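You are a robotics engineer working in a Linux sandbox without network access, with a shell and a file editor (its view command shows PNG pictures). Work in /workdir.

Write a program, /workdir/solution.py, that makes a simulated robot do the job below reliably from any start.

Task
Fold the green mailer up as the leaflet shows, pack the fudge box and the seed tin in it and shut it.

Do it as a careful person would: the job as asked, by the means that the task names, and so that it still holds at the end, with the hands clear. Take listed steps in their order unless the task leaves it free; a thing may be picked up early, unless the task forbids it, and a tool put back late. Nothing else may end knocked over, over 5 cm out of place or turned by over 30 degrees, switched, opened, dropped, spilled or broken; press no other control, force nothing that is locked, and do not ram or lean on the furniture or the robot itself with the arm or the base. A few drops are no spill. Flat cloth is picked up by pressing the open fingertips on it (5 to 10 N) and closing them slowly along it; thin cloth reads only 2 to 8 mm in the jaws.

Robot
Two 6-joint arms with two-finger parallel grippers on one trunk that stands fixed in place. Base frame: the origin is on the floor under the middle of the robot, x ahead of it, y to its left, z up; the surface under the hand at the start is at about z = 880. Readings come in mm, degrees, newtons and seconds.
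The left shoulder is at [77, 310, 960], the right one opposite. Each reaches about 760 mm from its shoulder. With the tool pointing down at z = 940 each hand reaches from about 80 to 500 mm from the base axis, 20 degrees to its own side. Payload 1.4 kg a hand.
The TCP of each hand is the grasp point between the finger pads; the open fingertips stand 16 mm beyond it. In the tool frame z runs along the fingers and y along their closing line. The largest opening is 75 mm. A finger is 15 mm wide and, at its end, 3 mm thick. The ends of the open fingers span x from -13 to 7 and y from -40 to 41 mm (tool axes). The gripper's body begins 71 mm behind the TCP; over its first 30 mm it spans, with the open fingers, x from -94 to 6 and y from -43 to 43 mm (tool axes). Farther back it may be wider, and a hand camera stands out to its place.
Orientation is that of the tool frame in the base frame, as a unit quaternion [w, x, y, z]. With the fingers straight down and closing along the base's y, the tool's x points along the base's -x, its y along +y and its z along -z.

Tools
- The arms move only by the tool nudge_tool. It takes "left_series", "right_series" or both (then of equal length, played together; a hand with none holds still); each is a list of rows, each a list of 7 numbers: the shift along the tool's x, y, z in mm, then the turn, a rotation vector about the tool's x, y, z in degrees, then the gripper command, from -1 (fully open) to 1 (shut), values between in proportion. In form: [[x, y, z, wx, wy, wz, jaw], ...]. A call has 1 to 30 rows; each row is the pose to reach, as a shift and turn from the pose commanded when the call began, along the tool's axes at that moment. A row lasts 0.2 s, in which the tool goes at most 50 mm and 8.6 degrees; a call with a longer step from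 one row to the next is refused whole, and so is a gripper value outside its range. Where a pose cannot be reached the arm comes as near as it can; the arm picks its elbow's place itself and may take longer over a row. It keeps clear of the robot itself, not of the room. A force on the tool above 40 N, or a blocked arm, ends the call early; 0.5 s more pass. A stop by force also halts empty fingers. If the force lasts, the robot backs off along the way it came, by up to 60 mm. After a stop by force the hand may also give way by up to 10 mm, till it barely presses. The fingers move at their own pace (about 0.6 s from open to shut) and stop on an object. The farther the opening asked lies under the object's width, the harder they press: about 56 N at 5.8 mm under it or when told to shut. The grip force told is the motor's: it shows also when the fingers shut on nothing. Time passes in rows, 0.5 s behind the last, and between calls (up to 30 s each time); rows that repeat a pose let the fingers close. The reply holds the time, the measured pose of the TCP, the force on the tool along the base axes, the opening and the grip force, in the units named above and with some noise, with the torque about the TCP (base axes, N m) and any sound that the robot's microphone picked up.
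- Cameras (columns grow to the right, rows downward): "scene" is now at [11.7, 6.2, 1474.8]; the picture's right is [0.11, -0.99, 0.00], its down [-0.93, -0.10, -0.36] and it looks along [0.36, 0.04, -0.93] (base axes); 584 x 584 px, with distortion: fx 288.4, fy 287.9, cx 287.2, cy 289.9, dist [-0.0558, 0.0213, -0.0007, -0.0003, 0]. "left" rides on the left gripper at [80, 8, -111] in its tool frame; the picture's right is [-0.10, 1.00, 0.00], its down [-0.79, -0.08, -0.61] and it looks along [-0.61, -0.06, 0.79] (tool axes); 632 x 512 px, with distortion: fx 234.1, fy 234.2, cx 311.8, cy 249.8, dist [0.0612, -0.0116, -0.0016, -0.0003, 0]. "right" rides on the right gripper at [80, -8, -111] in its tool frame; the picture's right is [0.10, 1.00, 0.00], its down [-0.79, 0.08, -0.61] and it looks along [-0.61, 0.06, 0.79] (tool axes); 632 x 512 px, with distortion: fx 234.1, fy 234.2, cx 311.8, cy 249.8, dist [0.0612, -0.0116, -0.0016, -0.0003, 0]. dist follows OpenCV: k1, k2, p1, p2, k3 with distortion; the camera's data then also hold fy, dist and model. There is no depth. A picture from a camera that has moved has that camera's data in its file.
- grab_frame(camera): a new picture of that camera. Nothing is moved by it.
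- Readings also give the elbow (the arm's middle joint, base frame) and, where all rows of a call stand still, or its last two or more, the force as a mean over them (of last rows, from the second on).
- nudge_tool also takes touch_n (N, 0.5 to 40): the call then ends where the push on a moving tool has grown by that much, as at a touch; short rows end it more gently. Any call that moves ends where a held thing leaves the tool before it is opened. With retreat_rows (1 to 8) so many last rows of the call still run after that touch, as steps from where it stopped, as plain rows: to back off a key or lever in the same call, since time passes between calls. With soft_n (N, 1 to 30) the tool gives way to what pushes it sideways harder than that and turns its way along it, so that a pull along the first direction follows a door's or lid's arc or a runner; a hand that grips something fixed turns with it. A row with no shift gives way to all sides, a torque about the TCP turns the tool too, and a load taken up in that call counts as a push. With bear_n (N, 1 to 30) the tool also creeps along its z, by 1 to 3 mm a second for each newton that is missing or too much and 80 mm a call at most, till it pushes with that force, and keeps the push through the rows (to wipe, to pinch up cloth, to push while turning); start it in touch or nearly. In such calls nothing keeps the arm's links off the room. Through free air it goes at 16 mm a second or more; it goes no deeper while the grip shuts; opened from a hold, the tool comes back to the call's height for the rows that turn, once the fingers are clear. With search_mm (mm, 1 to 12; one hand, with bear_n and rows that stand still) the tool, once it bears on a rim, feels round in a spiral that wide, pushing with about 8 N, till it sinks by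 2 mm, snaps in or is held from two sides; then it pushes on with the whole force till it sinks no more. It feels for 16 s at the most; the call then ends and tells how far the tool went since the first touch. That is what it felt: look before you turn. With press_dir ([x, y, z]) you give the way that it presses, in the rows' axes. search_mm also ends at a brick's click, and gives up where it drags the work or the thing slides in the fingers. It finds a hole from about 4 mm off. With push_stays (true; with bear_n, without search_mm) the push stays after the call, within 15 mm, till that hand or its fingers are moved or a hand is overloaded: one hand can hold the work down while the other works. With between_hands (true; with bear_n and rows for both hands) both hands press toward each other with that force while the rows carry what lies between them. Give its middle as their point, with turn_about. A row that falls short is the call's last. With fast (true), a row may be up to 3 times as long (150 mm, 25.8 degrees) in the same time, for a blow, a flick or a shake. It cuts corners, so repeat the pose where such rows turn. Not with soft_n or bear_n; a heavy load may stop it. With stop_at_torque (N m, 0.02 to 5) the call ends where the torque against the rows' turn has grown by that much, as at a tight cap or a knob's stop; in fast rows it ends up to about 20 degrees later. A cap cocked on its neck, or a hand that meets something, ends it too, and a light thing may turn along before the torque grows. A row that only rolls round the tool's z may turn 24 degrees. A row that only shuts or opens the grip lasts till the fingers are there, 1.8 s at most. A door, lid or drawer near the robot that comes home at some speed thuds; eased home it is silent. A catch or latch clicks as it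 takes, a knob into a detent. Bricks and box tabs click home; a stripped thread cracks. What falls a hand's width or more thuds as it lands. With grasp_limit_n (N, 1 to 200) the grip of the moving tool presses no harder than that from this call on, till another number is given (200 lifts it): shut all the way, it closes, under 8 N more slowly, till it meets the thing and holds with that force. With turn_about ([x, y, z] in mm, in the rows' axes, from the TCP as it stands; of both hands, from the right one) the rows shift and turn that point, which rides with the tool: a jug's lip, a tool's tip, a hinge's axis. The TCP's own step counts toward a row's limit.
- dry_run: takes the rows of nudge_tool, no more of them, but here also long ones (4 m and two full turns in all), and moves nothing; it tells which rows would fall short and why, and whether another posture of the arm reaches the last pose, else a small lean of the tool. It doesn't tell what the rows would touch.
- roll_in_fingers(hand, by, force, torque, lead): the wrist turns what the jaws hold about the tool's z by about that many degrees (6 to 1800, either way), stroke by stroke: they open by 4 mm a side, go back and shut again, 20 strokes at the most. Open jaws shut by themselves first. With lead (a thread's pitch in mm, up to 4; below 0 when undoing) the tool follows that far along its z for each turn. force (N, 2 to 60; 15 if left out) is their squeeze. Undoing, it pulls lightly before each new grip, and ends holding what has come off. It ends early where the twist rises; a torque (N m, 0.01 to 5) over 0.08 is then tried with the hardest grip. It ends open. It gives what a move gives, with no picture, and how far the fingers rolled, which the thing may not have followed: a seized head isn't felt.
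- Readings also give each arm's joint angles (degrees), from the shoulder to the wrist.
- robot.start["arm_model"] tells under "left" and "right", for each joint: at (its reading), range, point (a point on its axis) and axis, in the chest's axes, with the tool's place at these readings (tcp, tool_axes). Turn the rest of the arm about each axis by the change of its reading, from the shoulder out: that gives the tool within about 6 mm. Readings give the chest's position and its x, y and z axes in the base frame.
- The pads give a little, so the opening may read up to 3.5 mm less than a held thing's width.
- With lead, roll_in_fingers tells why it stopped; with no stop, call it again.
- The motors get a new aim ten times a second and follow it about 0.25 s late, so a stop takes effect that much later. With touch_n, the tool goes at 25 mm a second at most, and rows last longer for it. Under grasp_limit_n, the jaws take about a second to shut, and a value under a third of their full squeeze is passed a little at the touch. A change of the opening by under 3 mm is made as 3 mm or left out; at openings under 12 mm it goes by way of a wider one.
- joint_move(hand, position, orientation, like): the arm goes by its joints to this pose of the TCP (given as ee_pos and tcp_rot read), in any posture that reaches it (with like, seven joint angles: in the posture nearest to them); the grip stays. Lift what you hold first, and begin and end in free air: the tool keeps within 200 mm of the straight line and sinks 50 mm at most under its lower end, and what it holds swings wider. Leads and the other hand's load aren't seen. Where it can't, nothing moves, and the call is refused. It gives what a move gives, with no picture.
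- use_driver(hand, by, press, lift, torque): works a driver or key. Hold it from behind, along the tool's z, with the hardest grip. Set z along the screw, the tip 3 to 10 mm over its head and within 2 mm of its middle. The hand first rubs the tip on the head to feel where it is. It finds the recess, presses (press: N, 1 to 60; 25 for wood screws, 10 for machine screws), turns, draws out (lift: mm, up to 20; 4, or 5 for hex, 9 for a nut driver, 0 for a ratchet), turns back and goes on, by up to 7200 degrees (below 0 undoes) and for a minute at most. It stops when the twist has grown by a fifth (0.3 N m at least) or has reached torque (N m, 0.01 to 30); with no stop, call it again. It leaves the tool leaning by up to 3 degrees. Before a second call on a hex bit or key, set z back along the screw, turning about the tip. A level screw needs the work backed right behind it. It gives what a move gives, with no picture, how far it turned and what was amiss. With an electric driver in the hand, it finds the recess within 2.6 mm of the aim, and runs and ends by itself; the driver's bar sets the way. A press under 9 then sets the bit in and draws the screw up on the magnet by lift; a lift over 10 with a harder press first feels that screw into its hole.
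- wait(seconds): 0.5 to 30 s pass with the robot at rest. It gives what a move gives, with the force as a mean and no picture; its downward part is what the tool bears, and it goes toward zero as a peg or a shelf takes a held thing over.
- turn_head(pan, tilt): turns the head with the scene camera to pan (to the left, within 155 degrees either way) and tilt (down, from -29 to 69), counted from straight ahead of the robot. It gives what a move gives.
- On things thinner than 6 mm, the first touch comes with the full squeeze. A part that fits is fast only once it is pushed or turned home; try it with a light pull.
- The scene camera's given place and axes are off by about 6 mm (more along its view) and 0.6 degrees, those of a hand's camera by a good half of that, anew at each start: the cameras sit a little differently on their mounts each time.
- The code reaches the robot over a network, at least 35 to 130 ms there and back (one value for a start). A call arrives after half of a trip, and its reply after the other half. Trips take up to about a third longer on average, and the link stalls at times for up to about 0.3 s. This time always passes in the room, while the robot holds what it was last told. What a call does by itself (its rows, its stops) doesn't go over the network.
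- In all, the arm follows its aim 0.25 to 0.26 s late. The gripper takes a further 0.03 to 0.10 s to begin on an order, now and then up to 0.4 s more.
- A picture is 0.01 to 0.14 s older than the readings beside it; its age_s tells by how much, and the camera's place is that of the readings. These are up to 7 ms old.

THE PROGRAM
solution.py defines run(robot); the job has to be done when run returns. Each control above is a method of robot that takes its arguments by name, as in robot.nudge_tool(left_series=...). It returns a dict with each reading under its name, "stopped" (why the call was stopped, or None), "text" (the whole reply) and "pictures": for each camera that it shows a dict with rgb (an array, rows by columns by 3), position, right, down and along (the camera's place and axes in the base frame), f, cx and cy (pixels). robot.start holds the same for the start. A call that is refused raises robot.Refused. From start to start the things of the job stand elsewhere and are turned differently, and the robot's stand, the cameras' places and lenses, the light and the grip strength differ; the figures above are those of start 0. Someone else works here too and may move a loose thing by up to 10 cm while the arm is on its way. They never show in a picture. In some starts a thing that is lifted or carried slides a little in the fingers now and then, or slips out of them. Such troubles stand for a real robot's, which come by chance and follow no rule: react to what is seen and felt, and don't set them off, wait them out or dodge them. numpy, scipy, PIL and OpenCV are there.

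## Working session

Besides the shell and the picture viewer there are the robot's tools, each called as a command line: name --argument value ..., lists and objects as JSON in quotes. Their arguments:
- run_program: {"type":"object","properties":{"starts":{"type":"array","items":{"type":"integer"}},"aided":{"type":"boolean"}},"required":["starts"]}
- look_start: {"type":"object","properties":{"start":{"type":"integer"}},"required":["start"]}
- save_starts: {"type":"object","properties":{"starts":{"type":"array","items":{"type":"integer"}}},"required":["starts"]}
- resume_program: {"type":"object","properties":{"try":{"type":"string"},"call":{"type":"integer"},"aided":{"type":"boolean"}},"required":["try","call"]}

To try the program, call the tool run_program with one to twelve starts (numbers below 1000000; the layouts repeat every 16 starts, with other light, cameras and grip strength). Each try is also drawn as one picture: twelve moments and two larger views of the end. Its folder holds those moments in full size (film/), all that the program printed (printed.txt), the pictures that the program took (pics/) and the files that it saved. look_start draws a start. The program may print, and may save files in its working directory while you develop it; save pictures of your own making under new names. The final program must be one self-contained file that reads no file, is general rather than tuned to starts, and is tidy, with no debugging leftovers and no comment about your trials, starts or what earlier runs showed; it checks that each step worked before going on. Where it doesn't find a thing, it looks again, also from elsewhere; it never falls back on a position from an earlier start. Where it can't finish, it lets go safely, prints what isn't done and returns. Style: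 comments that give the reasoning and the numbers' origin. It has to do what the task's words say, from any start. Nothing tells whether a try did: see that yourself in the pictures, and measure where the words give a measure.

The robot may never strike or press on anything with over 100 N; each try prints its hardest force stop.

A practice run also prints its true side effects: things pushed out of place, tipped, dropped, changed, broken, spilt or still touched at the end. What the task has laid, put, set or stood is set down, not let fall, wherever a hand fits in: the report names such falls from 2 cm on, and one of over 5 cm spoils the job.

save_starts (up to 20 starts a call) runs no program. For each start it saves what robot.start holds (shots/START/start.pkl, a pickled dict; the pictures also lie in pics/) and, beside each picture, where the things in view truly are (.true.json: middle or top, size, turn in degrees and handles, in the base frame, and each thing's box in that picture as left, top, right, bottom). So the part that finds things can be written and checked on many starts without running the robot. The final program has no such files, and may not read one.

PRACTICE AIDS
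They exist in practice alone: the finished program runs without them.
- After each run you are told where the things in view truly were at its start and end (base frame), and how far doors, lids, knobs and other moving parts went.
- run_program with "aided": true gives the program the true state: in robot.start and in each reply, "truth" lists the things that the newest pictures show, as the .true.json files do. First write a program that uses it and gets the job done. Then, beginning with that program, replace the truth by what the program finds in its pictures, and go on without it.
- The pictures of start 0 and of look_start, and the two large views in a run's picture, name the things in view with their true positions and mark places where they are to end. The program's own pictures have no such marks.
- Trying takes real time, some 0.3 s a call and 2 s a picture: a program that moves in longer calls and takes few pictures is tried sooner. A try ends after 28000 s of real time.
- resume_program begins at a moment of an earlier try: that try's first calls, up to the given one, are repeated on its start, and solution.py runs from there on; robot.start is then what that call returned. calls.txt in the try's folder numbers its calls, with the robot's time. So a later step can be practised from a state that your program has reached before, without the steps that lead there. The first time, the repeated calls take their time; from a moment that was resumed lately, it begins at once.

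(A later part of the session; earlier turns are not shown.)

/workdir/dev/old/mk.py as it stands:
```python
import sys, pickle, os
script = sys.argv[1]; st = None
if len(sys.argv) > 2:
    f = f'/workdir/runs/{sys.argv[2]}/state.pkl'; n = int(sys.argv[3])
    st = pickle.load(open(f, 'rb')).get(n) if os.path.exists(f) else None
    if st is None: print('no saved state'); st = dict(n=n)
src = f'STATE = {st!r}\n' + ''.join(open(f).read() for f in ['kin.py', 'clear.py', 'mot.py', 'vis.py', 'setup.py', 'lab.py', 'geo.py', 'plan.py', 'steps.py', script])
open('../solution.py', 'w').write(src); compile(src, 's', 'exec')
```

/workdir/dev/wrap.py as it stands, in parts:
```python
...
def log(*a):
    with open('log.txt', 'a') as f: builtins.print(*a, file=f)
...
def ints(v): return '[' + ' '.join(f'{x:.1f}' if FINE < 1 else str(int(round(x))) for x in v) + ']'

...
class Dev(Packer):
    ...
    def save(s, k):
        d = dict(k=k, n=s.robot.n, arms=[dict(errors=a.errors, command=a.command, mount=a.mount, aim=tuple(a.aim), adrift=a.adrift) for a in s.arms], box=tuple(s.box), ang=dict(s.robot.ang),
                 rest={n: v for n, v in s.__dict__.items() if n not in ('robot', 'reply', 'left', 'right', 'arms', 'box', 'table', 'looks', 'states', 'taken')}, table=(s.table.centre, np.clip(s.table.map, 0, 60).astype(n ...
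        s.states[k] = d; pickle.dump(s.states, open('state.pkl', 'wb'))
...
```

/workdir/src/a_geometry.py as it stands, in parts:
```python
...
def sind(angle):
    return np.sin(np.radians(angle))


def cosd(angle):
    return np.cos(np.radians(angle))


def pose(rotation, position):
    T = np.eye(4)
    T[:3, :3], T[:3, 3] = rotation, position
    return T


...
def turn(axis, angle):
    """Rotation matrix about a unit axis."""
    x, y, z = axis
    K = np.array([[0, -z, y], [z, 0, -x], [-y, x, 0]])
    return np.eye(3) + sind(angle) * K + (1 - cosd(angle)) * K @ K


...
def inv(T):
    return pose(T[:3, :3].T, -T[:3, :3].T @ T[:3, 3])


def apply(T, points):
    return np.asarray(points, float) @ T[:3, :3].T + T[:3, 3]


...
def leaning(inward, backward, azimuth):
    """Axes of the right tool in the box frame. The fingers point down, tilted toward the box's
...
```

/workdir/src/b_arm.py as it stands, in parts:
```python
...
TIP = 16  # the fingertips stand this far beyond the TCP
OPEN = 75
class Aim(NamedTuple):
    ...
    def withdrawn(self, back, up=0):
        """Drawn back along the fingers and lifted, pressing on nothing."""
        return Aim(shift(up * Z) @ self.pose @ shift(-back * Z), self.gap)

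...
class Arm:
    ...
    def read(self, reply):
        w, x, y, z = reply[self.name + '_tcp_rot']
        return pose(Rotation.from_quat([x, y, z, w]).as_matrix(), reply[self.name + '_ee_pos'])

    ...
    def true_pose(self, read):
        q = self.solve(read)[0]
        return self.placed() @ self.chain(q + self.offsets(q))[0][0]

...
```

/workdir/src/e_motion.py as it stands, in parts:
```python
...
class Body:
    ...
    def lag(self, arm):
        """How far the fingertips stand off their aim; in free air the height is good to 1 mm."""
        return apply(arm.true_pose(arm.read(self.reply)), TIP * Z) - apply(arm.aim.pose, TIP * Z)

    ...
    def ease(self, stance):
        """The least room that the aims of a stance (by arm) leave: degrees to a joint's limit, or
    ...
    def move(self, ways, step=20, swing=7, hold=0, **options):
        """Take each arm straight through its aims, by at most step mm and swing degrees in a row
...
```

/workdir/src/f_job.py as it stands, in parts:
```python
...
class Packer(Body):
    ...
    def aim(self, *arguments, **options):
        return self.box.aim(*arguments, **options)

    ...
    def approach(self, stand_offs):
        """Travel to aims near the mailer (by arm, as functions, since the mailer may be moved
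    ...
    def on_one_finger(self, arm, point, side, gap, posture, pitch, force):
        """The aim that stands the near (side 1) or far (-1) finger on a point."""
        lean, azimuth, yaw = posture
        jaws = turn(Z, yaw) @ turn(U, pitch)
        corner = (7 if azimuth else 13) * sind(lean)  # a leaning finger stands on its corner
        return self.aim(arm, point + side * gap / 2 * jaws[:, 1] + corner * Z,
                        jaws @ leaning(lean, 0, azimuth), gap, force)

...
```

```bash
cd /workdir/dev; ls; cat mk.py wrap.py x1.py lg ed.py; cat fake.py o10.py o11.py opt.py
```

```text
c1.pkl
c2.pkl
c5.pkl
c6.pkl
c7.pkl
camlib.py
clear.py
core.py
ed.py
fake.py
fing.py
fit0.pkl
fit0.py
fit1.py
fviews.pkl
g1.py
g2.py
g3.py
g4.py
geo.py
k1.pkl
k1.py
k2.py
kin.py
lab.py
lg
mk.py
mont.py
mot.py
o1.py
o10.py
o11.pkl
o11.py
o12.py
o2.py
o3.pkl
o3.py
o4.py
o5.py
o6.py
o7.py
o8.py
o9.py
off.py
old
opt.py
plan.py
plan_views.py
probe1.py
probe2.py
setup.py
steps.py
stiff.py
tips.py
top.py
vis.py
wrap.py
x1.py
"""mk.py final | mk.py LAST [try:step ...]"""
import sys, glob, pickle, zlib, base64
src = ''.join(open(f).read() + '\n' for f in sorted(glob.glob('/workdir/src/[a-z]_*.py')))
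import re
src = re.sub(r'\n{4,}', '\n\n\n', src).rstrip() + '\n'
if sys.argv[1] != 'final':
    states = []
    extra = ''.join(open(a).read() for a in sys.argv[2:] if a.endswith('.py'))
    for a in [a for a in sys.argv[2:] if not a.endswith('.py')]:
        t, k = a.split(':'); d = pickle.load(open(f'/workdir/runs/{t}/state.pkl', 'rb'))[int(k)]; states.append(d); print(t, 'call', d['n'])
    blob = base64.b64encode(zlib.compress(pickle.dumps(states))).decode() if states else ''
    src += open('/workdir/dev/wrap.py').read() + f'\nLAST = {int(sys.argv[1])}\nSTATES = {blob!r}\n' + extra
compile(src, 's', 'exec'); open('/workdir/solution.py', 'w').write(src)

# ======================================================================== development wrapper
import builtins, pickle, sys, time, zlib, base64, traceback
np.set_printoptions(precision=1, suppress=True, linewidth=250)
NAMES = {'front wall': 'front', 'back wall': 'back', 'lid': 'lid', 'tuck flap': 'flap'}
for _w in ('left', 'right'):
    NAMES.update({f'{_w} {k}': f'{_w} {k}' for k in ('front ear', 'back ear', 'outer wall', 'wall top', 'inner wall')}); NAMES[f'{_w} lid wing'] = f'{_w} wing'
SHORT = {n: 'TILT' if n == 'base' else ''.join(w[0] for w in n.split()).upper() if ' ' in n else n[:2].upper() for n in PANELS}
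def log(*a):
    with open('log.txt', 'a') as f: builtins.print(*a, file=f)
def print(*a): log('!!', *a); builtins.print(*a)
FINE = 1.5
def ints(v): return '[' + ' '.join(f'{x:.1f}' if FINE < 1 else str(int(round(x))) for x in v) + ']'

class Spy:
    def __init__(s, robot):
        s.robot, s.start, s.Refused, s.n, s.p = robot, robot.start, robot.Refused, 0, None
        s.ang, s.shown, s.things, s.t, s.pending = {}, {}, {}, robot.start['t'], None; s.note(robot.start)
    def note(s, r):
        s.t = r.get('t', s.t); s.fresh = set()
        for t in r.get('truth', []):
            s.things[t['name']] = t
            if 'now' in t and t['name'][13:] in NAMES: s.ang[NAMES[t['name'][13:]]] = t['now']; s.fresh.add(NAMES[t['name'][13:]])
    def flush(s):
        if not s.pending: return
        (n, where, r, hands), s.pending = s.pending, None; p = s.p; Mi = inv(p.box.pose); out = f'[{n} {r["t"]:.0f}] {where}'
        for arm in p.arms:
            if arm.name in hands:
                at = apply(Mi @ arm.true_pose(arm.read(r)), TIP * Z)
                out += f" {arm.name[0]}{ints(at)} d{ints(apply(Mi @ arm.aim.pose, TIP * Z) - at)} F{ints(Mi[:3, :3] @ r[arm.name + '_force'])} w{r[arm.name + '_width']:.1f}"
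        m = s.things.get('green mailer')
        if m:
            ms = f" M{ints(m['centre'])}{m['yaw']:.0f}".replace('.0', '') + (f"/{m['tilt']}" if m.get('tilt') else '')
            if ms != s.__dict__.get('ms'): out += ms; s.ms = ms
        for k, a in s.ang.items():
            if abs(a - s.shown.get(k, 0)) > FINE: out += f' {SHORT[k]}={a:.{int(FINE < 1)}f}'; s.shown[k] = a
        log(out)
        extra = [l for l in r['text'].split('\n') if not l.startswith(('t:', 'stops so far', 'left_', 'right_', 'chest', 'head', 'truth')) and 'joints allow' not in l]
        if extra: log('   >>', ' | '.join(extra)[:330])
    def __getattr__(s, name):
        def call(**k):
            s.flush(); f = sys._getframe(1); chain = []
            while f and f.f_code.co_name != 'run':
                if f.f_code.co_name not in ('play', 'move', 'step', '<lambda>', 'call'): chain.append(f'{f.f_code.co_name}:{f.f_lineno}' if not chain else f.f_code.co_name)
                f = f.f_back
            try: r = getattr(s.robot, name)(**k)
            except s.Refused as e: log('   REFUSED', name, chain, e); raise
            finally: s.n += 1
            s.note(r)
            if name != 'grab_frame': s.pending = (s.n, '<'.join(chain[:2]), r, [h for h in ('left', 'right') if h + '_series' in k or k.get('hand') == h])
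            return r
        return call

class Dev(Packer):
    def picture(s, camera):
        v = super().picture(camera); v.tag = (s.robot.n, camera); return v
    def view(s, arm=None):
        v = super().view(arm); s.taken.append((v.tag, v.pose.copy())); return v
    def look(s):
        s.taken = []; before, seen = s.box, s.seen; t0 = time.time(); super().look(); r = s.robot; m = r.things.get('green mailer')
        where = sys._getframe(1).f_code.co_name; out = f'   look {r.n} {where} moved{to_six(inv(before.pose) @ s.box.pose)[[0, 1, 5]]}'
        if m: out += f" err{to_six(inv(level(*m['centre'][:2], 740, m['yaw'])) @ s.box.pose)[[0, 1, 5]]}"
        for k in PANELS:
            if before.folds.get(k, 0) != seen.get(k, 0) or (m and abs(s.fold(k) - r.ang.get(k, 0)) > 5): out += f' {SHORT[k]}={s.fold(k):.0f}/{r.ang.get(k, 0):.0f}'
        log(out + f' {time.time() - t0:.0f}s')
        s.looks.append(dict(n=r.n, where=where, views=s.taken, pose=before.pose, folds=before.folds, seen=seen, truth=dict(r.ang), M=m, out=tuple(s.box), things={k: r.things.get(k) for k in GOODS}))
        pickle.dump(s.looks, open('looks.pkl', 'wb'))
    def save(s, k):
        d = dict(k=k, n=s.robot.n, arms=[dict(errors=a.errors, command=a.command, mount=a.mount, aim=tuple(a.aim), adrift=a.adrift) for a in s.arms], box=tuple(s.box), ang=dict(s.robot.ang),
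                 rest={n: v for n, v in s.__dict__.items() if n not in ('robot', 'reply', 'left', 'right', 'arms', 'box', 'table', 'looks', 'states', 'taken')}, table=(s.table.centre, np.clip(s.table.map, 0, 60).astype(np.uint8)), t=s.robot.t)
        s.states[k] = d; pickle.dump(s.states, open('state.pkl', 'wb'))
    def load(s, d):
        for a, e in zip(s.arms, d['arms']): a.__dict__.update(e); a.aim = Aim(*e['aim'])
        s.box = Box(*d['box']); s.__dict__.update(d['rest']); s.table = Table.__new__(Table); s.table.centre, s.table.map = d['table'][0], d['table'][1].astype(np.float32)
        s.robot.n = d['n']; s.robot.ang = {**d['ang'], **s.robot.ang}; s.robot.shown = dict(s.robot.ang)

def run(robot):
    spy = Spy(robot); first = 0
    if STATES:
        states = pickle.loads(zlib.decompress(base64.b64decode(STATES)))
        d = min(states, key=lambda d: np.abs(d['arms'][0]['command'][:3, 3] - robot.start['left_ee_pos']).sum() + abs(d['t'] - robot.start['t']) * 10)
        spy.start = dict(robot.start, pictures={h: dict(right=U, down=V, along=Z, position=Z) for h in ('left', 'right')})
    p = spy.p = Dev(spy); p.looks, p.states, p.taken = [], {}, []
    try:
        if STATES: p.load(d); first = d['k']
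        else:
            p.get_ready(); spy.flush(); m = spy.things.get('green mailer')
            log('CAL', *[a.errors.round(1).tolist() for a in p.arms], m and to_six(inv(level(*m['centre'][:2], 740, m['yaw'])) @ p.box.pose))
        if 'experiment' in globals(): experiment(p); spy.flush(); return
        for k, step in enumerate(p.steps()):
            if first <= k <= LAST:
                spy.flush(); log(f'== {k} {step[0]} from call {spy.n} t={spy.t:.0f}'); p.save(k); p.step(*step)
        spy.flush(); log(f'== {LAST + 1} end from call {spy.n} t={spy.t:.0f}'); p.save(LAST + 1)
    except Exception as e:
        spy.flush(); log('FAILED', traceback.format_exc().splitlines()[-1], [f'{f.name}:{f.lineno}' for f in traceback.extract_tb(e.__traceback__)][1:])

FINE = 0.3
def experiment(s):
    arm, holder = s.right, s.left
    def on_arc(lean, azimuth, pitch, angle, force, off=0, drop=0):
        pad = apply(folded('front', {'front': angle}), (85, -131, 0)); jaws = turn(U, pitch)
        tip = pad + OPEN / 2 * jaws[:, 1] + [0, -off, 7 * abs(sind(lean)) - drop]
        return s.aim(arm, tip, jaws @ leaning(lean, 0, azimuth), OPEN, force * V)
    hold = lambda f=0: s.aim(holder, (0, 45, CARD + 2), leaning(30, 5, -90), 0, (0, -f, -24))
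    s.approach(holder, lambda: hold().withdrawn(0, 45)); s.move({holder: [hold().withdrawn(0, 3), hold()]})
    s.approach(arm, lambda: on_arc(8, 180, 4, 0, 0, 9, -45))
    for lean, az, pitch, f, drop in ((0, 180, 4, 7, 5), (0, 180, 4, 7, 9), (5, 180, 4, 7, 7), (12, 180, 4, 7, 7), (28, 180, 4, 7, 11), (28, 180, 0, 7, 7), (0, 180, 0, 7, 7)):
        A = lambda *a, **k: on_arc(lean, az, pitch, *a, **k)
        s.move({arm: [A(0, 0, 8, -8), A(0, 0, 5, 2.5)]}, step=15)
        z = lambda: apply(inv(s.box.pose) @ arm.true_pose(arm.read(s.reply)), TIP * Z)
        F = lambda: ints((s.box.pose[:3, :3].T @ s.reply["right_force"])[1:])
        out = f'** {lean} {az} {pitch} {f} {drop}: {z()[2]:.1f} {F()}'
        s.move({arm: [A(0, f, drop=2), A(0, f, drop=2), A(0, f, drop=drop)], holder: [hold(f / 2)]}, step=12, hold=1)
        out += f' z0={z()[1:]} F={F()}'
        for k in (4, 8, 11, 14):
            s.move({arm: [A(k, f, drop=1)]}, step=10)
            a = s.robot.ang['front']; out += f' | {k}: {a:.1f} {z()[2] - 64.5 * sind(a):.1f}'
            if a < k / 3: break
        log(out)
        s.move({arm: [A(k, 0, 6)], holder: [hold()]}, step=20)
#!/bin/bash
d=${1:-$(ls -d /workdir/runs/* | tail -1)}; echo $d; cut -c1-${2:-230} $d/log.txt
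def sub(p, *pairs):
    p = '/workdir/src/' + {'a': 'a_geometry', 'b': 'b_arm', 'c': 'c_mailer', 'd': 'd_vision', 'e': 'e_motion', 'f': 'f_job'}[p] + '.py' if len(p) == 1 else p
    s = open(p).read()
    for a, b in zip(pairs[::2], pairs[1::2]):
        if isinstance(a, tuple):
            assert s.count(a[0]) == 1, (a[0], s.count(a[0]))
            i = s.index(a[0]); j = s.index(a[1], i); s = s[:i] + b + s[j:]
        else:
            assert s.count(a) == 1, (a, s.count(a)); s = s.replace(a, b)
    open(p, 'w').write(s)
"""Reach check: the job on a perfect kinematic robot.  fake.py [-v] starts..."""
exec(open('core.py').read())
import sys, traceback
from multiprocessing import Pool
LOUD = '-v' in sys.argv
def things(st):
    tr = json.load(open(glob.glob(f'/workdir/shots/{st}/pics/*scene.true.json')[0])); tr = tr if isinstance(tr, list) else tr['things']; return {t['name']: t for t in tr}
class Robot:
    class Refused(Exception): pass
    def __init__(s, st): s.start = start_of(st); s.t = 0
    def nudge_tool(s, fast=False, grasp_limit_n=None, **k):
        for name, rows in k.items():
            P = [np.eye(4)] + [from_six(np.array(r[:6])) for r in rows]
            worst = np.max([apart(A, B) for A, B in zip(P, P[1:])], 0) / (3 if fast else 1)
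            if (worst > [50, 8.6]).any() or max(abs(r[6]) for r in rows) > 1: OUT.append(f'   ROW TOO LONG {caller()} {worst} {max(abs(r[6]) for r in rows)}')
        s.t += len(rows) * .2 + .6
        return dict(s.start, stopped=None, text='', left_width=5, right_width=5)
    def joint_move(s, **k): return dict(s.start)
def caller():
    f = sys._getframe(1); chain = []
    while f and f.f_code.co_name != 'one':
        if f.f_code.co_name not in ('play', 'move', 'step', '<lambda>', 'nudge_tool'): chain.append(f'{f.f_code.co_name}:{f.f_lineno}')
        f = f.f_back
    return '<'.join(chain[:3])
class Fake(Packer):
    def look(s): s.seen = s.box.folds
    def view(s, arm=None): return None
    def lag(s, arm): s.nl = getattr(s, 'nl', 0) + 1; return Z * 2.5 * (s.nl >= 3)
    def width(s, arm): return 50 if arm.aim.gap == 0 and 'pack' in caller() else max(arm.aim.gap, 2)
    def find(s, name): return s.goods[name]
    def play(s, rows, **o):
        n = max(map(len, rows.values())); res = []
        for k in range(n):
            st = {a: rows[a][min(k, len(rows[a]) - 1)] if a in rows else a.aim for a in s.arms}; B = {}; r = {}
            for a, aim in st.items(): q, m = a.angles_for(aim); (c,), rad = a.balls(q, aim.gap); B[a] = (c, rad); r[a.name[0] + 'joint'] = m; r[a.name[0] + 'table'] = (c[:, 2] - rad)[8:].min() - 740
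            for a in rows: r[a.name[0] + 'plate'] = self_clearance(*B[a], (np.zeros((1, 3)), 0)).min()
            r['arms'] = (np.linalg.norm(B[s.left][0][:, None] - B[s.right][0], axis=2) - B[s.left][1][:, None] - B[s.right][1]).min() - 38
            res.append({k: v for k, v in r.items() if k == 'arms' or k[0] in [a.name[0] for a in rows]})
        low = {k: round(min(r[k] for r in res)) for k in res[0]}; low = {k: v for k, v in low.items() if v < LIMIT}
        if low: OUT.append(f'   {caller()} {low}')
        return super().play(rows, **o)
    def free_site(s, *a, **k):
        site = super().free_site(*a, **k); OUT.append(f'   site {site[:2, 3]} {yaw_of(site):.0f}'); return site
LIMIT = 8 if LOUD else 2
def one(st):
    global OUT, find_good
    OUT = [f'#### {st}']; T = things(st); p = Fake(Robot(st)); m = T['green mailer']; t0 = time.time()
    p.goods = {n: level(*T[n]['centre'], T[n]['yaw']) for n in GOODS}; find_good = lambda v, n, near, half: p.goods[n]
    blank = Box(level(*m['centre'][:2], 740, m['yaw']), {})
    fs = sorted(glob.glob(f'/workdir/runs/047_start{st}/pics/*scene.png')); v = View(pic(fs[1]) if fs else start_of(st)['pictures']['scene'])
    v.pose = blank.pose @ inv(search_box(v, blank, 40, np.arange(-4, 5), 3)[1].pose) @ v.pose
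    p.table = Table(v, blank)
    if st in (14, 15): p.table.map[:] = 50
    try:
        for a in p.arms: p.park(a)
        p.box = blank
        if '-c' in sys.argv:
            for a in p.arms:
                for aim in p.viewpoints(a): p.travel(a, aim)
                p.park(a)
        for what, action, done in p.steps():
            action()
            for a in p.arms: p.watch(a)
            if LOUD: OUT.append(f'  {what} t={p.robot.t:.0f}')
    except Exception as e: OUT.append(f'   FAILED {e!r} {[f"{f.name}:{f.lineno}" for f in traceback.extract_tb(e.__traceback__)][1:]}')
    OUT[0] += f' t={p.robot.t:.0f} cpu={time.time() - t0:.0f}'
    return '\n'.join(OUT)
if __name__ == '__main__':
    with Pool(os.cpu_count()) as pool:
        for o in pool.imap(one, [int(a) for a in sys.argv[1:] if a[0] != '-']): print(o)
exec(open('fake.py').read().replace("if __name__ == '__main__':", "if 0:"))
_steps = Fake.steps
Fake.steps = lambda s: _steps(s)[:int(os.environ.get('N', 1))]
_choose = Fake.choose
def choose(s, options, stances):
    b = _choose(s, options, stances)
    if 'raise_front' in caller(): OUT.append(f'   {b[0].name} {b[1:]} {min(map(s.ease, stances(b))):.0f}')
    return b
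Fake.choose = choose
with Pool(2) as pool:
    for o in pool.imap(one, [int(a) for a in sys.argv[1:] if a[0] != '-']): print(o)
exec(open('opt.py').read())
from multiprocessing import Pool
import sys
LAY = {0:(352,92,-76),1:(369,151,-92),2:(428,110,-31),3:(331,84,-59),4:(484,166,-62),5:(310,138,-79),6:(430,118,-112),7:(334,149,-77),8:(329,183,-98),10:(365,118,-105),11:(336,166,-106),12:(440,82,-68),13:(466,216,-88),14:(367,2,-93),15:(346,95,-83)}
def one_finger(arm, point, side, gap, posture, pitch, force):
    lean, azimuth, yaw = posture
    jaws = turn(Z, yaw) @ turn(U, pitch)
    corner = (7 if azimuth else 13) * sind(lean)
    return P.aim(arm, point + side * gap / 2 * jaws[:, 1] + corner * Z, jaws @ leaning(lean, 0, azimuth), gap, force)
def on_arc(how, angle, force=10, off=0, drop=0, hinge=-66.5):
    radius = np.interp(angle, [40, 80], [131 + hinge, 53])
    point = np.array([how[1], hinge - radius * cosd(angle) - off, radius * sind(angle) - drop])
    toward = np.array([0, sind(max(angle, 90)), cosd(max(angle, 90))])
    return one_finger(how[0], point, 1, np.interp(angle, [33, 68], [OPEN, 22]), how[2], np.interp(angle, [60, 150], [6, 25]) + (hinge > 0) * angle * how[3], force * np.interp(angle, [35, 55], [1, 0.7]) * toward)
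def hold(arm, u, posture, pitch, gap=46, against=0):
    side = 1 if pitch > 0 else -1
    return one_finger(arm, np.array([u, 86 - gap * (side > 0), CARD - 1.5]), side, gap, posture, pitch, (0, -against, -22))
def one(st):
    P.box = Box(level(*LAY[st][:2], 740, LAY[st][2]), {}); F = {}; H = {}
    for arm in (L, R):
        for u, lean, az, yaw, k in product((40, 80), (15, 28, 40), (0, 180), (-25, 0, 25), (0.3,)):
            how = arm, u, (lean, az, yaw), k
            ps = [parts(arm, on_arc(how, *a)) for a in ((0, 0, 9, -45), (0, 0, 7, 5), (15, 10, 0, 0, 66.5), (32, 10, 0, 0, 66.5), (36,), (68,), (110,), (155,))]
            w = np.min([p[:3] for p in ps], 0) - [5, 0, 0]
            if w.min() > -5: F[arm.name[0], u, lean, az, yaw, k] = (w, ps)
        for u, lean, az, yaw in product((0, -40), (20, 32, 45), (0, 180), (-30, 0, 30)):
            aims = [hold(arm, u, (lean, az, yaw), *a) for a in ((8,), (-12,), (-5, 0), (2,))]; ps = [parts(arm, a) for a in aims + [aims[0].withdrawn(0, 45), aims[2].withdrawn(0, 45)]]
            w = np.min([p[:3] for p in ps], 0) - [5, 0, 0]
            if w.min() > -3: H[arm.name[0], u, lean, az, yaw] = (w, ps)
    res = {}
    def room(ps, p):
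        c = np.vstack([p[3] for p in ps]); r = np.concatenate([p[4] for p in ps])
        return (np.linalg.norm(c[:, None] - p[3], axis=2) - r[:, None] - p[4]).min() - 38
    for f, (wf, ps) in F.items():
        for h, (wh, p) in H.items():
            if h[0] == f[0] or h[1] + f[1] > 45: continue
            res[f, h] = min(min(room(ps[4:5], p[0]), room(ps[5:], p[3])), room(ps[:4], p[2]), wf.min(), wh.min())
    return res, {f: int(w.min()) for f, (w, _) in F.items()}, {f: int(w.min()) for f, (w, _) in H.items()}
if __name__ == '__main__':
    with Pool(2) as pool: r = dict(zip(LAY, pool.map(one, LAY)))
    pickle.dump(r, open('o11.pkl', 'wb'))
    for st, (res, F, H) in r.items():
        print(st, len(F), max(F.values(), default=-9), len(H), max(H.values(), default=-9), [(k[0], k[1][2:], int(res[k])) for k in sorted(res, key=lambda k: -min(res[k], 10) + abs(k[0][4]) / 20 + abs(k[1][4]) / 30)[:2]])
    hs = {k[1][2:] for res, _, _ in r.values() for k in res}; H = []
    for _ in range(4):
        sc = lambda H: [min(10, max([-9] + [v for (f, h), v in res.items() if h[2:] in H])) for res, _, _ in r.values()]
        H.append(max(hs, key=lambda h: sum(sc(H + [h])))); print(H, np.array(sc(H)).round().astype(int))
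exec(open('core.py').read())
class R0: start = start_of(0)
P = Packer(R0); L, R = P.arms
def parts(arm, aim):
    q, m = arm.angles_for(aim); (c,), r = arm.balls(q, aim.gap)
    return m, self_clearance(c, r, (np.zeros((1, 3)), 0)).min(), (c[:, 2] - r)[8:].min() - 740, c, r, q
def to_box(arm, aim, box, first=8):
    c, r = parts(arm, aim)[3:5]
    return (cKDTree(box.cloud()).query(c[first:])[0] - r[first:]).min()
```

```bash
cd /workdir; grep -h '^\*\*' runs/05[0-4]*/log.txt | cut -c1-200; cat dev/core.py; ls runs | tail -12
```

```text
** 28 180 6 12: z0=[ 42.3 -87.    6.1] F=[  4.5 -10.3   9.4] | 10.3 7.9 | 10.3 7.9 | 10.4 7.9 | 10.5 7.8 | 10.5 7.9
** 28 180 6 17: z0=[ 42.5 -85.5   6.7] F=[  5.6 -15.9  11.4] | 9.9 8.9 | 9.9 9.1 | 9.9 9.1 | 10.0 9.1 | 10.1 9.0
** 40 180 6 17: z0=[ 41.  -81.6   8.5] F=[  5.7 -15.2   7.7] | 10.5 10.3 | 10.6 10.1 | 10.6 10.2 | 10.7 10.1 | 10.7 10.1
** 18 180 6 14: z0=[ 41.4 -79.2   7.3] F=[  2.8 -12.8   5.7] | 11.0 8.6 | 11.2 8.4 | 11.2 8.4 | 11.3 8.4 | 11.4 8.4
** 4 180 6 12: z0=[ 41.3 -79.9   5.6] F=[ 2.9 -9.9  5.7] | 0.2 25.3
** 28 180 6 12: z0=[ 41.4 -86.8   6.5] F=[-8.3 8.0] | 6: 5.4 8.0 -21.6 [-8.5 -3.9] | 11: 9.9 8.1 -21.8 [-7.0 -5.1] | 14: 12.4 8.7 -21.2 [-10.8 -2.6] | 17: 0.0 39.9 17.8 [-1.6 -1.7]
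** 28 180 6 16: z0=[ 41.8 -84.5   6.8] F=[-13.8 9.4] | 6: 6.2 8.5 -19.4 [-12.2 -5.1] | 11: 10.8 8.7 -19.4 [-10.8 -4.5] | 14: 13.7 8.8 -19.7 [-11.1 -4.5] | 17: 0.0 45.8 27.9 [-1.9 0.1]
** 28 180 6 20: z0=[ 40.6 -79.4   8.4] F=[-18.1 3.3] | 6: 7.0 9.7 -14.2 [-13.8 -4.0] | 11: 11.6 9.7 -13.6 [-13.4 -3.4] | 14: 0.1 41.5 26.5 [2.0 -2.1]
** 15 180 6 16: z0=[ 38.6 -73.8   8.1] F=[-13.0 3.9] | 6: -0.0 29.8 25.7 [0.5 -2.4]
** 0 180 4 7 5: 1.8 [-1.3 2.0] z0=[-87.9   2.5] F=[-8.2 4.0] | 4: 2.7 3.5 | 8: 6.6 3.9 | 11: 0.1 17.1
** 0 180 4 7 9: 2.0 [-1.1 0.7] z0=[-88.1   2. ] F=[-8.4 11.8] | 4: 3.2 3.7 | 8: 6.2 3.6 | 11: 0.1 17.5
** 5 180 4 7 7: 2.1 [-2.9 0.7] z0=[-88.    2.4] F=[-0.5 10.7] | 4: 3.7 3.4 | 8: 7.0 4.2 | 11: 0.2 18.4
** 12 180 4 7 7: 2.8 [-1.3 5.6] z0=[-88.3   3.2] F=[-8.3 9.4] | 4: 3.5 4.4 | 8: 6.5 5.3 | 11: 0.2 20.3
** 28 180 4 7 11: 4.1 [-2.3 4.9] z0=[-89.4   3.3] F=[-7.2 23.9] | 4: 4.0 5.7 | 8: 6.6 6.8 | 11: 0.2 23.3
** 28 180 0 7 7: 4.0 [-5.8 12.3] z0=[-88.2   3.4] F=[-11.0 16.1] | 4: 0.8 10.5
** 0 180 0 7 7: 1.4 [-4.4 8.5] z0=[-87.7   0.9] F=[-8.1 11.2] | 4: 2.3 1.7 | 8: 0.7 8.5
import glob, json, pickle, time, os
from PIL import Image
for f in sorted(glob.glob('/workdir/src/[a-z]_*.py')): exec(compile(open(f).read(), f, 'exec'))
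np.set_printoptions(precision=1, suppress=True, linewidth=220)
def pic(path):
    d = json.load(open(path[:-4] + '.json')); d['rgb'] = np.array(Image.open(path).convert('RGB')); return d
def start_of(st): return pickle.load(open(f'/workdir/shots/{st}/start.pkl', 'rb'))
NAMES = {'front wall': 'front', 'back wall': 'back', 'lid': 'lid', 'tuck flap': 'flap'}
for w in ('left', 'right'):
    NAMES.update({f'{w} {k}': f'{w} {k}' for k in ('front ear', 'back ear', 'outer wall', 'wall top', 'inner wall')}); NAMES[f'{w} lid wing'] = f'{w} wing'
def overlay(view, box, path=None):
    im = cv2.resize(view.rgb.astype(np.uint8), None, fx=2, fy=2, interpolation=cv2.INTER_CUBIC)
    for F, p in zip(box.frames(), PANELS.values()):
        cv2.polylines(im, [np.round((view.project(apply(F, p.rim)) * 2 + .5) * 8).astype(np.int32)], True, (255, 255, 255), 1, cv2.LINE_AA, 3)
    for q in view.outline(box, 3)[2]: cv2.circle(im, tuple(np.round(q * 2 + .5).astype(int).tolist()), 2, (255, 0, 255), -1)
    if path: Image.fromarray(im).save(path)
    return im
047_start7
047_start8
048_start0
048_start5
049_start0
050_start0
051_start0
052_start0
053_start0
054_start0
055_start0
056_start5
```

```bash
cd /workdir; dev/lg runs/056_start5 | grep -v travel: | head -40; dev/lg runs/055_start0 | grep -v travel:
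```

```text
runs/056_start5
== 0 raise the front wall from call 28 t=36
   look 33 approach moved[1.5 0.5 0. ] err[ 2.4 -0.1  0.4] 5s
[34 45] raise_front:1083 l[34 85 2] d[6 1 4] F[0 0 26] w0.0 M[310 138 742]-79
[35 46] raise_front:1086 r[64 -104 15] d[0 0 -1] F[0 0 2] w75.0
[36 47] raise_front:1086 r[65 -104 12] d[0 0 -1] F[1 -3 4] w75.0
[37 48] raise_front:1086 r[64 -104 12] d[0 0 -3] F[2 0 10] w75.0
[38 50] raise_front:1091 l[34 82 3] d[6 4 4] F[-2 3 25] w0.0 r[60 -74 12] d[4 -23 -5] F[3 -4 15] w75.0
[39 54] raise_front:1093 r[61 -42 116] d[3 -25 0] F[-1 -1 -1] w75.0
[40 56] raise_front:1095 r[65 -106 15] d[-1 1 0] F[1 0 1] w75.0
[41 57] raise_front:1097 r[59 -70 16] d[5 -27 -1] F[-1 1 -2] w75.0
[42 59] raise_front:1098 l[26 58 9] d[3 9 2] F[0 0 20] w45.3
[43 60] raise_front:1099 l[33 47 2] d[19 13 8] F[-9 6 30] w45.6 M[310 138 741]-79
[44 63] raise_front:1100 r[62 -60 50] d[4 -27 0] F[-1 2 -2] w67.0 M[310 137 741]-79
[45 69] raise_front:1102 l[34 51 1] d[17 9 6] F[-8 0 30] w45.3 r[90 4 15] d[-14 -13 20] F[0 -3 1] w22.3 M[310 137 742]-79
[46 71] raise_front:1102 l[34 51 1] d[17 9 6] F[-9 1 30] w45.3 r[90 4 15] d[-14 -13 20] F[0 -2 2] w22.3
[47 73] raise_front:1105 r[76 -75 102] d[0 -1 1] F[0 0 -2] w22.3
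[48 74] raise_front:1107 l[50 61 56] d[1 -1 2] F[0 0 -4] w45.6
   look 53 step moved[-1.1 -0.9  0.1] err[ 0.3 -0.8  0.6] TILT=-0/0 FR=0/-0 BA=0/-0 4s
   look 58 approach moved[ 0.9  0.3 -0.1] err[ 1.2 -0.5  0.5] 5s
[59 87] raise_front:1083 l[33 86 3] d[7 0 3] F[-1 0 24] w0.0
[60 88] raise_front:1086 r[65 -106 16] d[-1 2 -1] F[1 -2 1] w74.7
[61 89] raise_front:1086 r[66 -106 14] d[-1 1 -2] F[1 -1 6] w74.7
[62 91] raise_front:1091 l[33 82 3] d[7 4 4] F[1 5 25] w0.0 r[59 -70 14] d[6 -27 -6] F[2 -1 9] w74.7
[63 95] raise_front:1093 r[62 -41 117] d[2 -26 1] F[1 -1 -1] w74.7
[64 97] raise_front:1095 r[64 -105 18] d[0 0 -1] F[1 0 2] w74.7
[65 98] raise_front:1097 r[59 -70 19] d[5 -27 -2] F[-1 1 -2] w74.7
[66 100] raise_front:1098 l[25 56 9] d[4 10 2] F[0 2 19] w45.0
[67 101] raise_front:1099 l[31 47 1] d[20 13 9] F[-7 6 31] w45.3 M[310 137 741]-79
[68 104] raise_front:1100 r[62 -59 54] d[4 -27 -1] F[1 -1 -1] w66.7
[69 110] raise_front:1102 l[33 50 1] d[19 10 7] F[-8 0 30] w45.0 r[90 2 14] d[-14 -11 22] F[1 -2 1] w22.0 M[310 137 742]-79
[70 112] raise_front:1102 l[33 50 1] d[19 10 7] F[-8 -1 29] w45.0 r[90 2 14] d[-14 -11 22] F[0 -2 2] w22.0
[71 114] raise_front:1105 r[75 -75 103] d[0 -1 -1] F[0 0 -2] w22.0
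[72 115] raise_front:1107 l[50 60 55] d[2 0 2] F[0 2 -2] w45.6
   look 77 step moved[-0.7 -0.5  0.1] err[ 0.5 -1.   0.6] TILT=-0/0 FR=0/-0 BA=0/-0 4s
   look 82 approach moved[ 1.6  1.  -0.1] err[ 2.1 -0.   0.4] 4s
[83 128] raise_front:1083 l[35 86 3] d[5 0 4] F[0 3 24] w0.0
[84 130] raise_front:1086 r[65 -105 15] d[-1 1 -1] F[0 -2 2] w75.0
[85 131] raise_front:1086 r[66 -105 13] d[-1 1 -2] F[0 -2 5] w75.0
[86 132] raise_front:1086 r[65 -105 13] d[-1 1 -4] F[1 -1 12] w75.0
runs/055_start0
== 0 raise the front wall from call 28 t=35
   look 33 approach moved[ 0.2  0.4 -0.1] err[0.4 0.3 0.5] 7s
[34 43] raise_front:1071 l[-6 81 1] d[6 5 5] F[-3 -2 26] w0.0 M[352 92 742]-76
[35 44] raise_front:1074 r[41 -101 11] d[-1 1 0] F[0 0 1] w75.0
[36 45] raise_front:1074 r[41 -101 8] d[-1 1 0] F[0 -1 1] w75.0
[37 46] raise_front:1074 r[40 -102 6] d[0 2 -2] F[3 -1 8] w75.0
[38 47] raise_front:1074 r[40 -103 5] d[0 2 -4] F[8 -2 17] w75.0
[39 50] raise_front:1081 l[-6 78 1] d[6 8 6] F[-5 2 26] w0.0 r[42 -89 6] d[-2 -5 -6] F[7 -12 14] w75.0
[40 53] raise_front:1083 r[42 -50 125] d[-2 -6 -3] F[2 -9 2] w75.0 M[364 95 779]-75/34 LOW=3 BA=34 FR=6 ROW=3
[41 56] raise_front:1085 r[40 -101 17] d[0 1 -1] F[2 0 3] w75.0 M[353 92 749]-75/6 LOW=2 BA=6 FR=1
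[42 57] raise_front:1088 r[40 -86 12] d[0 -8 -4] F[-2 -8 4] w75.0 M[353 92 747]-75/5 BA=5 ROW=1
[43 59] raise_front:1090 l[1 55 8] d[-1 8 4] F[0 1 20] w45.9
[44 60] raise_front:1091 l[0 31 3] d[0 31 7] F[0 -1 20] w46.4 M[355 92 741]-75 BA=8 FR=14
[45 63] raise_front:1092 r[44 -48 58] d[-4 -11 -2] F[2 -7 0] w75.0 M[357 92 741]-74 FR=66
[46 70] raise_front:1093 l[-1 49 4] d[1 14 5] F[0 0 20] w46.2 r[36 -15 31] d[4 7 -3] F[1 -6 11] w22.4 LFE=-13 RFE=-13 FR=141
[47 71] raise_front:1093 l[-1 49 4] d[1 13 5] F[0 0 21] w46.2 r[36 -15 31] d[4 7 -3] F[1 -6 10] w22.3
[48 73] raise_front:1095 r[40 -49 99] d[0 1 1] F[-1 1 -2] w75.0 LFE=-0 RFE=-0 FR=81
[49 74] raise_front:1097 l[-2 63 58] d[2 0 2] F[1 1 -4] w46.4 M[356 96 751]-74/8
   look 54 step moved[-3.4 10.1  1.9] err[0.1 5.6 0.4] FR=90/81 BA=-5/9 LI=5/-0 6s
== 1 end from call 54 t=80
```

```bash
cd /workdir/dev; export OMP_NUM_THREADS=1 OPENBLAS_NUM_THREADS=1; cat > x2.py <<'EOF'

FINE = 0.3
def experiment(s):
    arm, holder = s.right, s.left
    def on_arc(posture, angle, force, off=0, drop=0):
        lean, azimuth, yaw = posture
        point = np.array([80, 66.5 - 197.5 * cosd(angle) - off, 197.5 * sind(angle) - drop])
        axes = turn(Z, yaw) @ turn(U, 6) @ leaning(lean, 0, azimuth)
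        corner = 7 * np.sign(axes[2, 0])
        return s.aim(arm, point + corner * axes[:, 0] + 37.5 * (turn(Z, yaw) @ turn(U, 6))[:, 1], axes, OPEN, force * V)
    hold = lambda f=0: s.on_one_finger(holder, np.array([-40, 86, 1.4]), -1, 0, (40, 180, 0), -5, (0, -f, -22))
    s.approach({holder: lambda: hold().withdrawn(0, 45), arm: lambda: on_arc((40, 0, 25), 0, 0, 15, -45)}); s.move({holder: [hold().withdrawn(0, 3), hold()]})
    for posture in ((40, 0, 25), (28, 0, 25), (12, 0, 25), (28, 0, 0)):
        A = lambda *a, **k: on_arc(posture, *a, **k)
        if s.ease({arm: A(0, 0, 15)}) < -5: log('** no', posture, s.ease({arm: A(0, 0, 15)})); continue
        s.move({arm: [A(0, 0, 15, -10)]}, step=15)
        for drop in range(-4, 11, 3):
            s.move({arm: [A(0, 0, 15, drop)]}, hold=1)
            if s.lag(arm)[2] > 2: break
        drop -= s.lag(arm)[2]
        z = lambda: apply(inv(s.box.pose) @ arm.true_pose(arm.read(s.reply)), TIP * Z)
        F = lambda: ints((s.box.pose[:3, :3].T @ s.reply["right_force"])[1:])
        out = f'** {posture} table at {-drop:.1f}'
        s.move({arm: [A(0, 10, drop=drop + d) for d in (1, 1, 5)], holder: [hold(4)]}, step=12, hold=1)
        out += f' lag={s.box.pose[:3, :3].T @ s.lag(arm)} F={F()}'
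        s.move({arm: [A(k, 10, drop=drop) for k in (2, 5, 8)]}); out += f" BA={s.robot.ang['back']:.1f} FR={s.robot.ang['front']:.1f}"
        log(out)
        s.move({arm: [A(4, 5, drop=drop), A(0, 0, 15, -10)], holder: [hold()]}, step=20)
EOF
python3 mk.py 0 048_start5:0 x2.py
```

```text
048_start5 call 28
```

resume_program --try "048_start5" --call 28 --aided true

```text
start 5: the program ran to its end; ended at 52 s after 12 calls; force stops 0; side effects: gift box back is still touched; picture: runs/057_start5/film.png
truly, at the start (base frame, mm): green mailer middle [310.0, 138.0, 741.0], turned -79.0 degrees; fudge box middle [300.0, -295.0, 759.0], turned 153.0 degrees; green mailer inside top [314.0, 138.0, 743.0], turned -79.0 degrees; seed tin middle [350.0, -209.0, 758.0], turned 146.0 degrees; coffee bean beaker middle [390.0, -650.0, 920.0], turned 90.0 degrees; sponge middle [535.0, -555.0, 896.0]; green mailer back wall middle [407.0, 157.0, 741.0], turned to -0.0 degrees (shut 90.0, open 0.0); green mailer right outer wall middle [338.0, -1.0, 741.0], turned to 0.0 degrees (shut 90.0, open 0.0); green mailer front wall middle [213.0, 118.0, 741.0], turned to 0.0 degrees (shut 90.0, open 0.0); green mailer right back ear middle [433.0, 25.0, 741.0], turned to 0.0 degrees (shut 90.0, open 0.0); green mailer right wall top middle [345.0, -36.0, 741.0], turned to 0.0 degrees (shut 90.0, open 0.0); green mailer right front ear middle [241.0, -14.0, 741.0], turned to -0.0 degrees (shut 90.0, open 0.0); green mailer left outer wall middle [282.0, 276.0, 741.0], turned to 0.0 degrees (shut 90.0, open 0.0); green mailer right inner wall middle [352.0, -70.0, 741.0], turned to 0.0 degrees (shut 90.0, open 0.0); green mailer left back ear middle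 [379.0, 289.0, 741.0], turned to 0.0 degrees (shut 90.0, open 0.0); green mailer lid middle [503.0, 177.0, 741.0], turned to 0.0 degrees (shut 90.0, open 0.0)
truly, at the end (base frame, mm): green mailer middle [310.0, 137.0, 742.0], turned -79.0 degrees; fudge box middle [300.0, -295.0, 759.0], turned 153.0 degrees; green mailer inside top [314.0, 138.0, 743.0], turned -79.0 degrees; seed tin middle [350.0, -209.0, 758.0], turned 146.0 degrees; green mailer back wall middle [407.0, 157.0, 741.0], turned to -0.0 degrees (shut 90.0, open 0.0); green mailer right front ear middle [241.0, -14.0, 742.0], turned to 0.0 degrees (shut 90.0, open 0.0); green mailer front wall middle [213.0, 118.0, 742.0], turned to -0.0 degrees (shut 90.0, open 0.0); green mailer right back ear middle [433.0, 25.0, 742.0], turned to 0.0 degrees (shut 90.0, open 0.0); green mailer lid middle [503.0, 177.0, 741.0], turned to 0.0 degrees (shut 90.0, open 0.0); green mailer right outer wall middle [338.0, -1.0, 742.0], turned to 0.0 degrees (shut 90.0, open 0.0); green mailer right lid wing middle [528.0, 58.0, 742.0], turned to 0.0 degrees (shut 90.0, open 0.0); green mailer right wall top middle [345.0, -36.0, 742.0], turned to -0.0 degrees (shut 90.0, open 0.0); green mailer left back ear middle [379.0, 289.0, 742.0], turned to 0.0 degrees (shut 90.0, open 0.0); green mailer right inner wall middle [352.0, -70.0, 742.0], turned to -0.0 degrees (shut 90.0, open 0.0); green mailer left lid wing middle [480.0, 296.0, 742.0], turned to 0.0 degrees (shut 90.0, open 0.0); green mailer left outer wall middle [282.0, 276.0, 742.0], turned to 0.0 degrees (shut 90.0, open 0.0)
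truly, parts that move: green mailer back wall turns from 90 (shut) to 0 (open) degrees: -0 at the start, -0 to -0 on the way, -0 at the end; green mailer right outer wall turns from 90 (shut) to 0 (open) degrees: 0 at the start, 0 to 0 on the way, 0 at the end; green mailer front wall turns from 90 (shut) to 0 (open) degrees: 0 at the start, 0 to 0 on the way, -0 at the end; green mailer right back ear turns from 90 (shut) to 0 (open) degrees: 0 at the start, 0 to 0 on the way, 0 at the end; green mailer right wall top turns from 90 (shut) to 0 (open) degrees: 0 at the start, 0 to 0 on the way, -0 at the end; green mailer right front ear turns from 90 (shut) to 0 (open) degrees: -0 at the start, -0 to -0 on the way, 0 at the end; green mailer left outer wall turns from 90 (shut) to 0 (open) degrees: 0 at the start, 0 to 0 on the way, 0 at the end; green mailer right inner wall turns from 90 (shut) to 0 (open) degrees: 0 at the start, 0 to 0 on the way, -0 at the end
```

```bash
cd /workdir; dev/lg | grep -v travel:
```

```text
/workdir/runs/057_start5
   look 33 approach moved[1.3 0.3 0. ] err[ 2.2 -0.3  0.4] 5s
[34 45] experiment:1606 l[33.4 79.9 1.1] d[6.6 6.1 4.8] F[-1.9 -2.1 28.3] w0.0 M[310 138 742]-79
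[35 46] experiment:1610 r[59.3 -115.0 19.2] d[0.3 0.1 -0.8] F[-0.3 -1.0 2.2] w75.0
[36 47] experiment:1612 r[59.4 -114.6 12.8] d[0.2 -0.3 -0.4] F[0.0 -1.8 1.4] w75.0
[37 48] experiment:1612 r[58.9 -114.9 12.6] d[0.7 -0.0 -3.2] F[1.5 0.4 9.3] w75.0
[38 50] experiment:1618 l[33.6 76.4 0.5] d[6.4 9.6 5.4] F[-4.6 0.5 26.7] w0.0 r[55.4 -75.4 12.5] d[4.2 -24.5 -5.0] F[1.4 -2.5 11.6] w75.0
** (40, 0, 25) table at 4.2 lag=[-4.2 24.5  5. ] F=[-2.5 11.6] BA=-0.0 FR=-0.0
[39 51] experiment:1620 r[54.8 -69.9 40.4] d[4.7 -28.1 -0.3] F[-0.8 0.8 -1.6] w75.0
** no (28, 0, 25) -23.203330015692877
** no (12, 0, 25) -50.9175004480186
** no (28, 0, 0) -20.71942164500487
[40 52] experiment:1622 l[34.1 79.3 0.8] d[5.9 6.7 5.1] F[-3.4 -0.6 28.4] w0.0 r[59.9 -113.7 18.0] d[-0.4 -1.2 0.3] F[0.8 1.2 0.0] w75.0 M[310 137 742]-79
```

```bash
cd /workdir; ls runs/057_start5 runs/057_start5/film runs/057_start5/pics; cat runs/057_start5/calls.txt | cut -c1-200 | tail -12
```

```text
runs/057_start5:
calls.txt
film
film.png
log.txt
looks.pkl
pics
printed.txt
solution.py

runs/057_start5/film:
00_36s.png
01_36s.png
02_36s.png
03_36s.png
04_42s.png
05_42s.png
06_42s.png
07_42s.png
08_48s.png
09_48s.png
10_52s.png
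11_52s.png

runs/057_start5/pics:
035_scene.json
035_scene.png
039_scene.json
039_scene.png
040_left.json
040_left.png
041_right.json
041_right.png
29 39.0 s nudge_tool
30 42.4 s nudge_tool
31 42.5 s grab_frame
32 42.6 s grab_frame
33 42.7 s grab_frame
34 44.6 s nudge_tool
35 45.8 s nudge_tool
36 46.8 s nudge_tool
37 47.8 s nudge_tool
38 49.8 s nudge_tool
39 50.9 s nudge_tool
40 52.3 s nudge_tool
```

View /workdir/runs/057_start5/film.png

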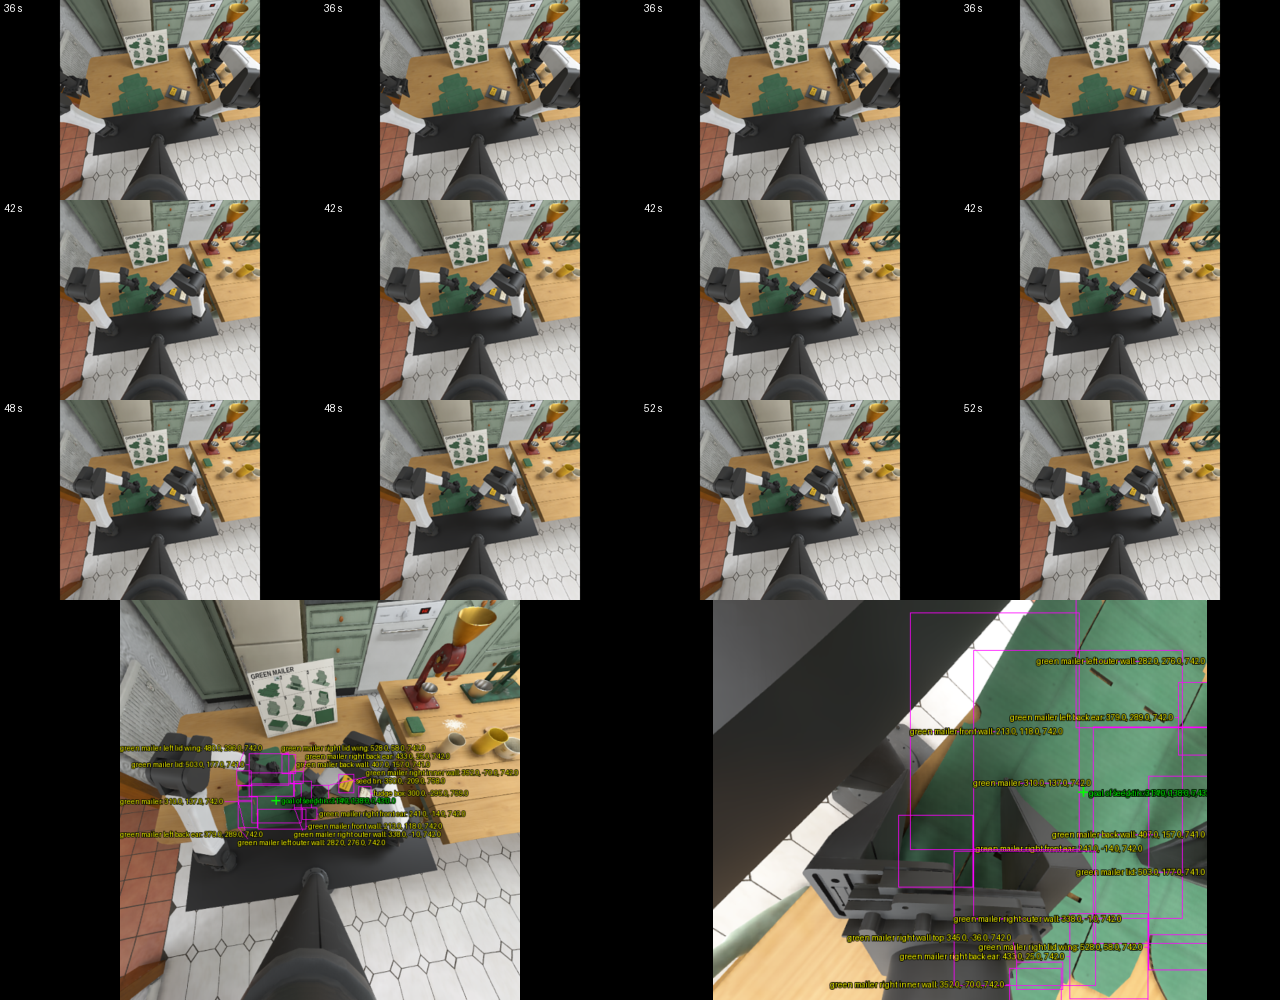

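```bash
cd /workdir; python3 -c "
from PIL import Image
a=Image.open('runs/057_start5/pics/041_right.png');b=Image.open('runs/057_start5/pics/040_left.png')
c=Image.new('RGB',(1264,512));c.paste(a,(0,0));c.paste(b,(632,0));c.save('/tmp/v.png')"
```

```text
(no output)
```

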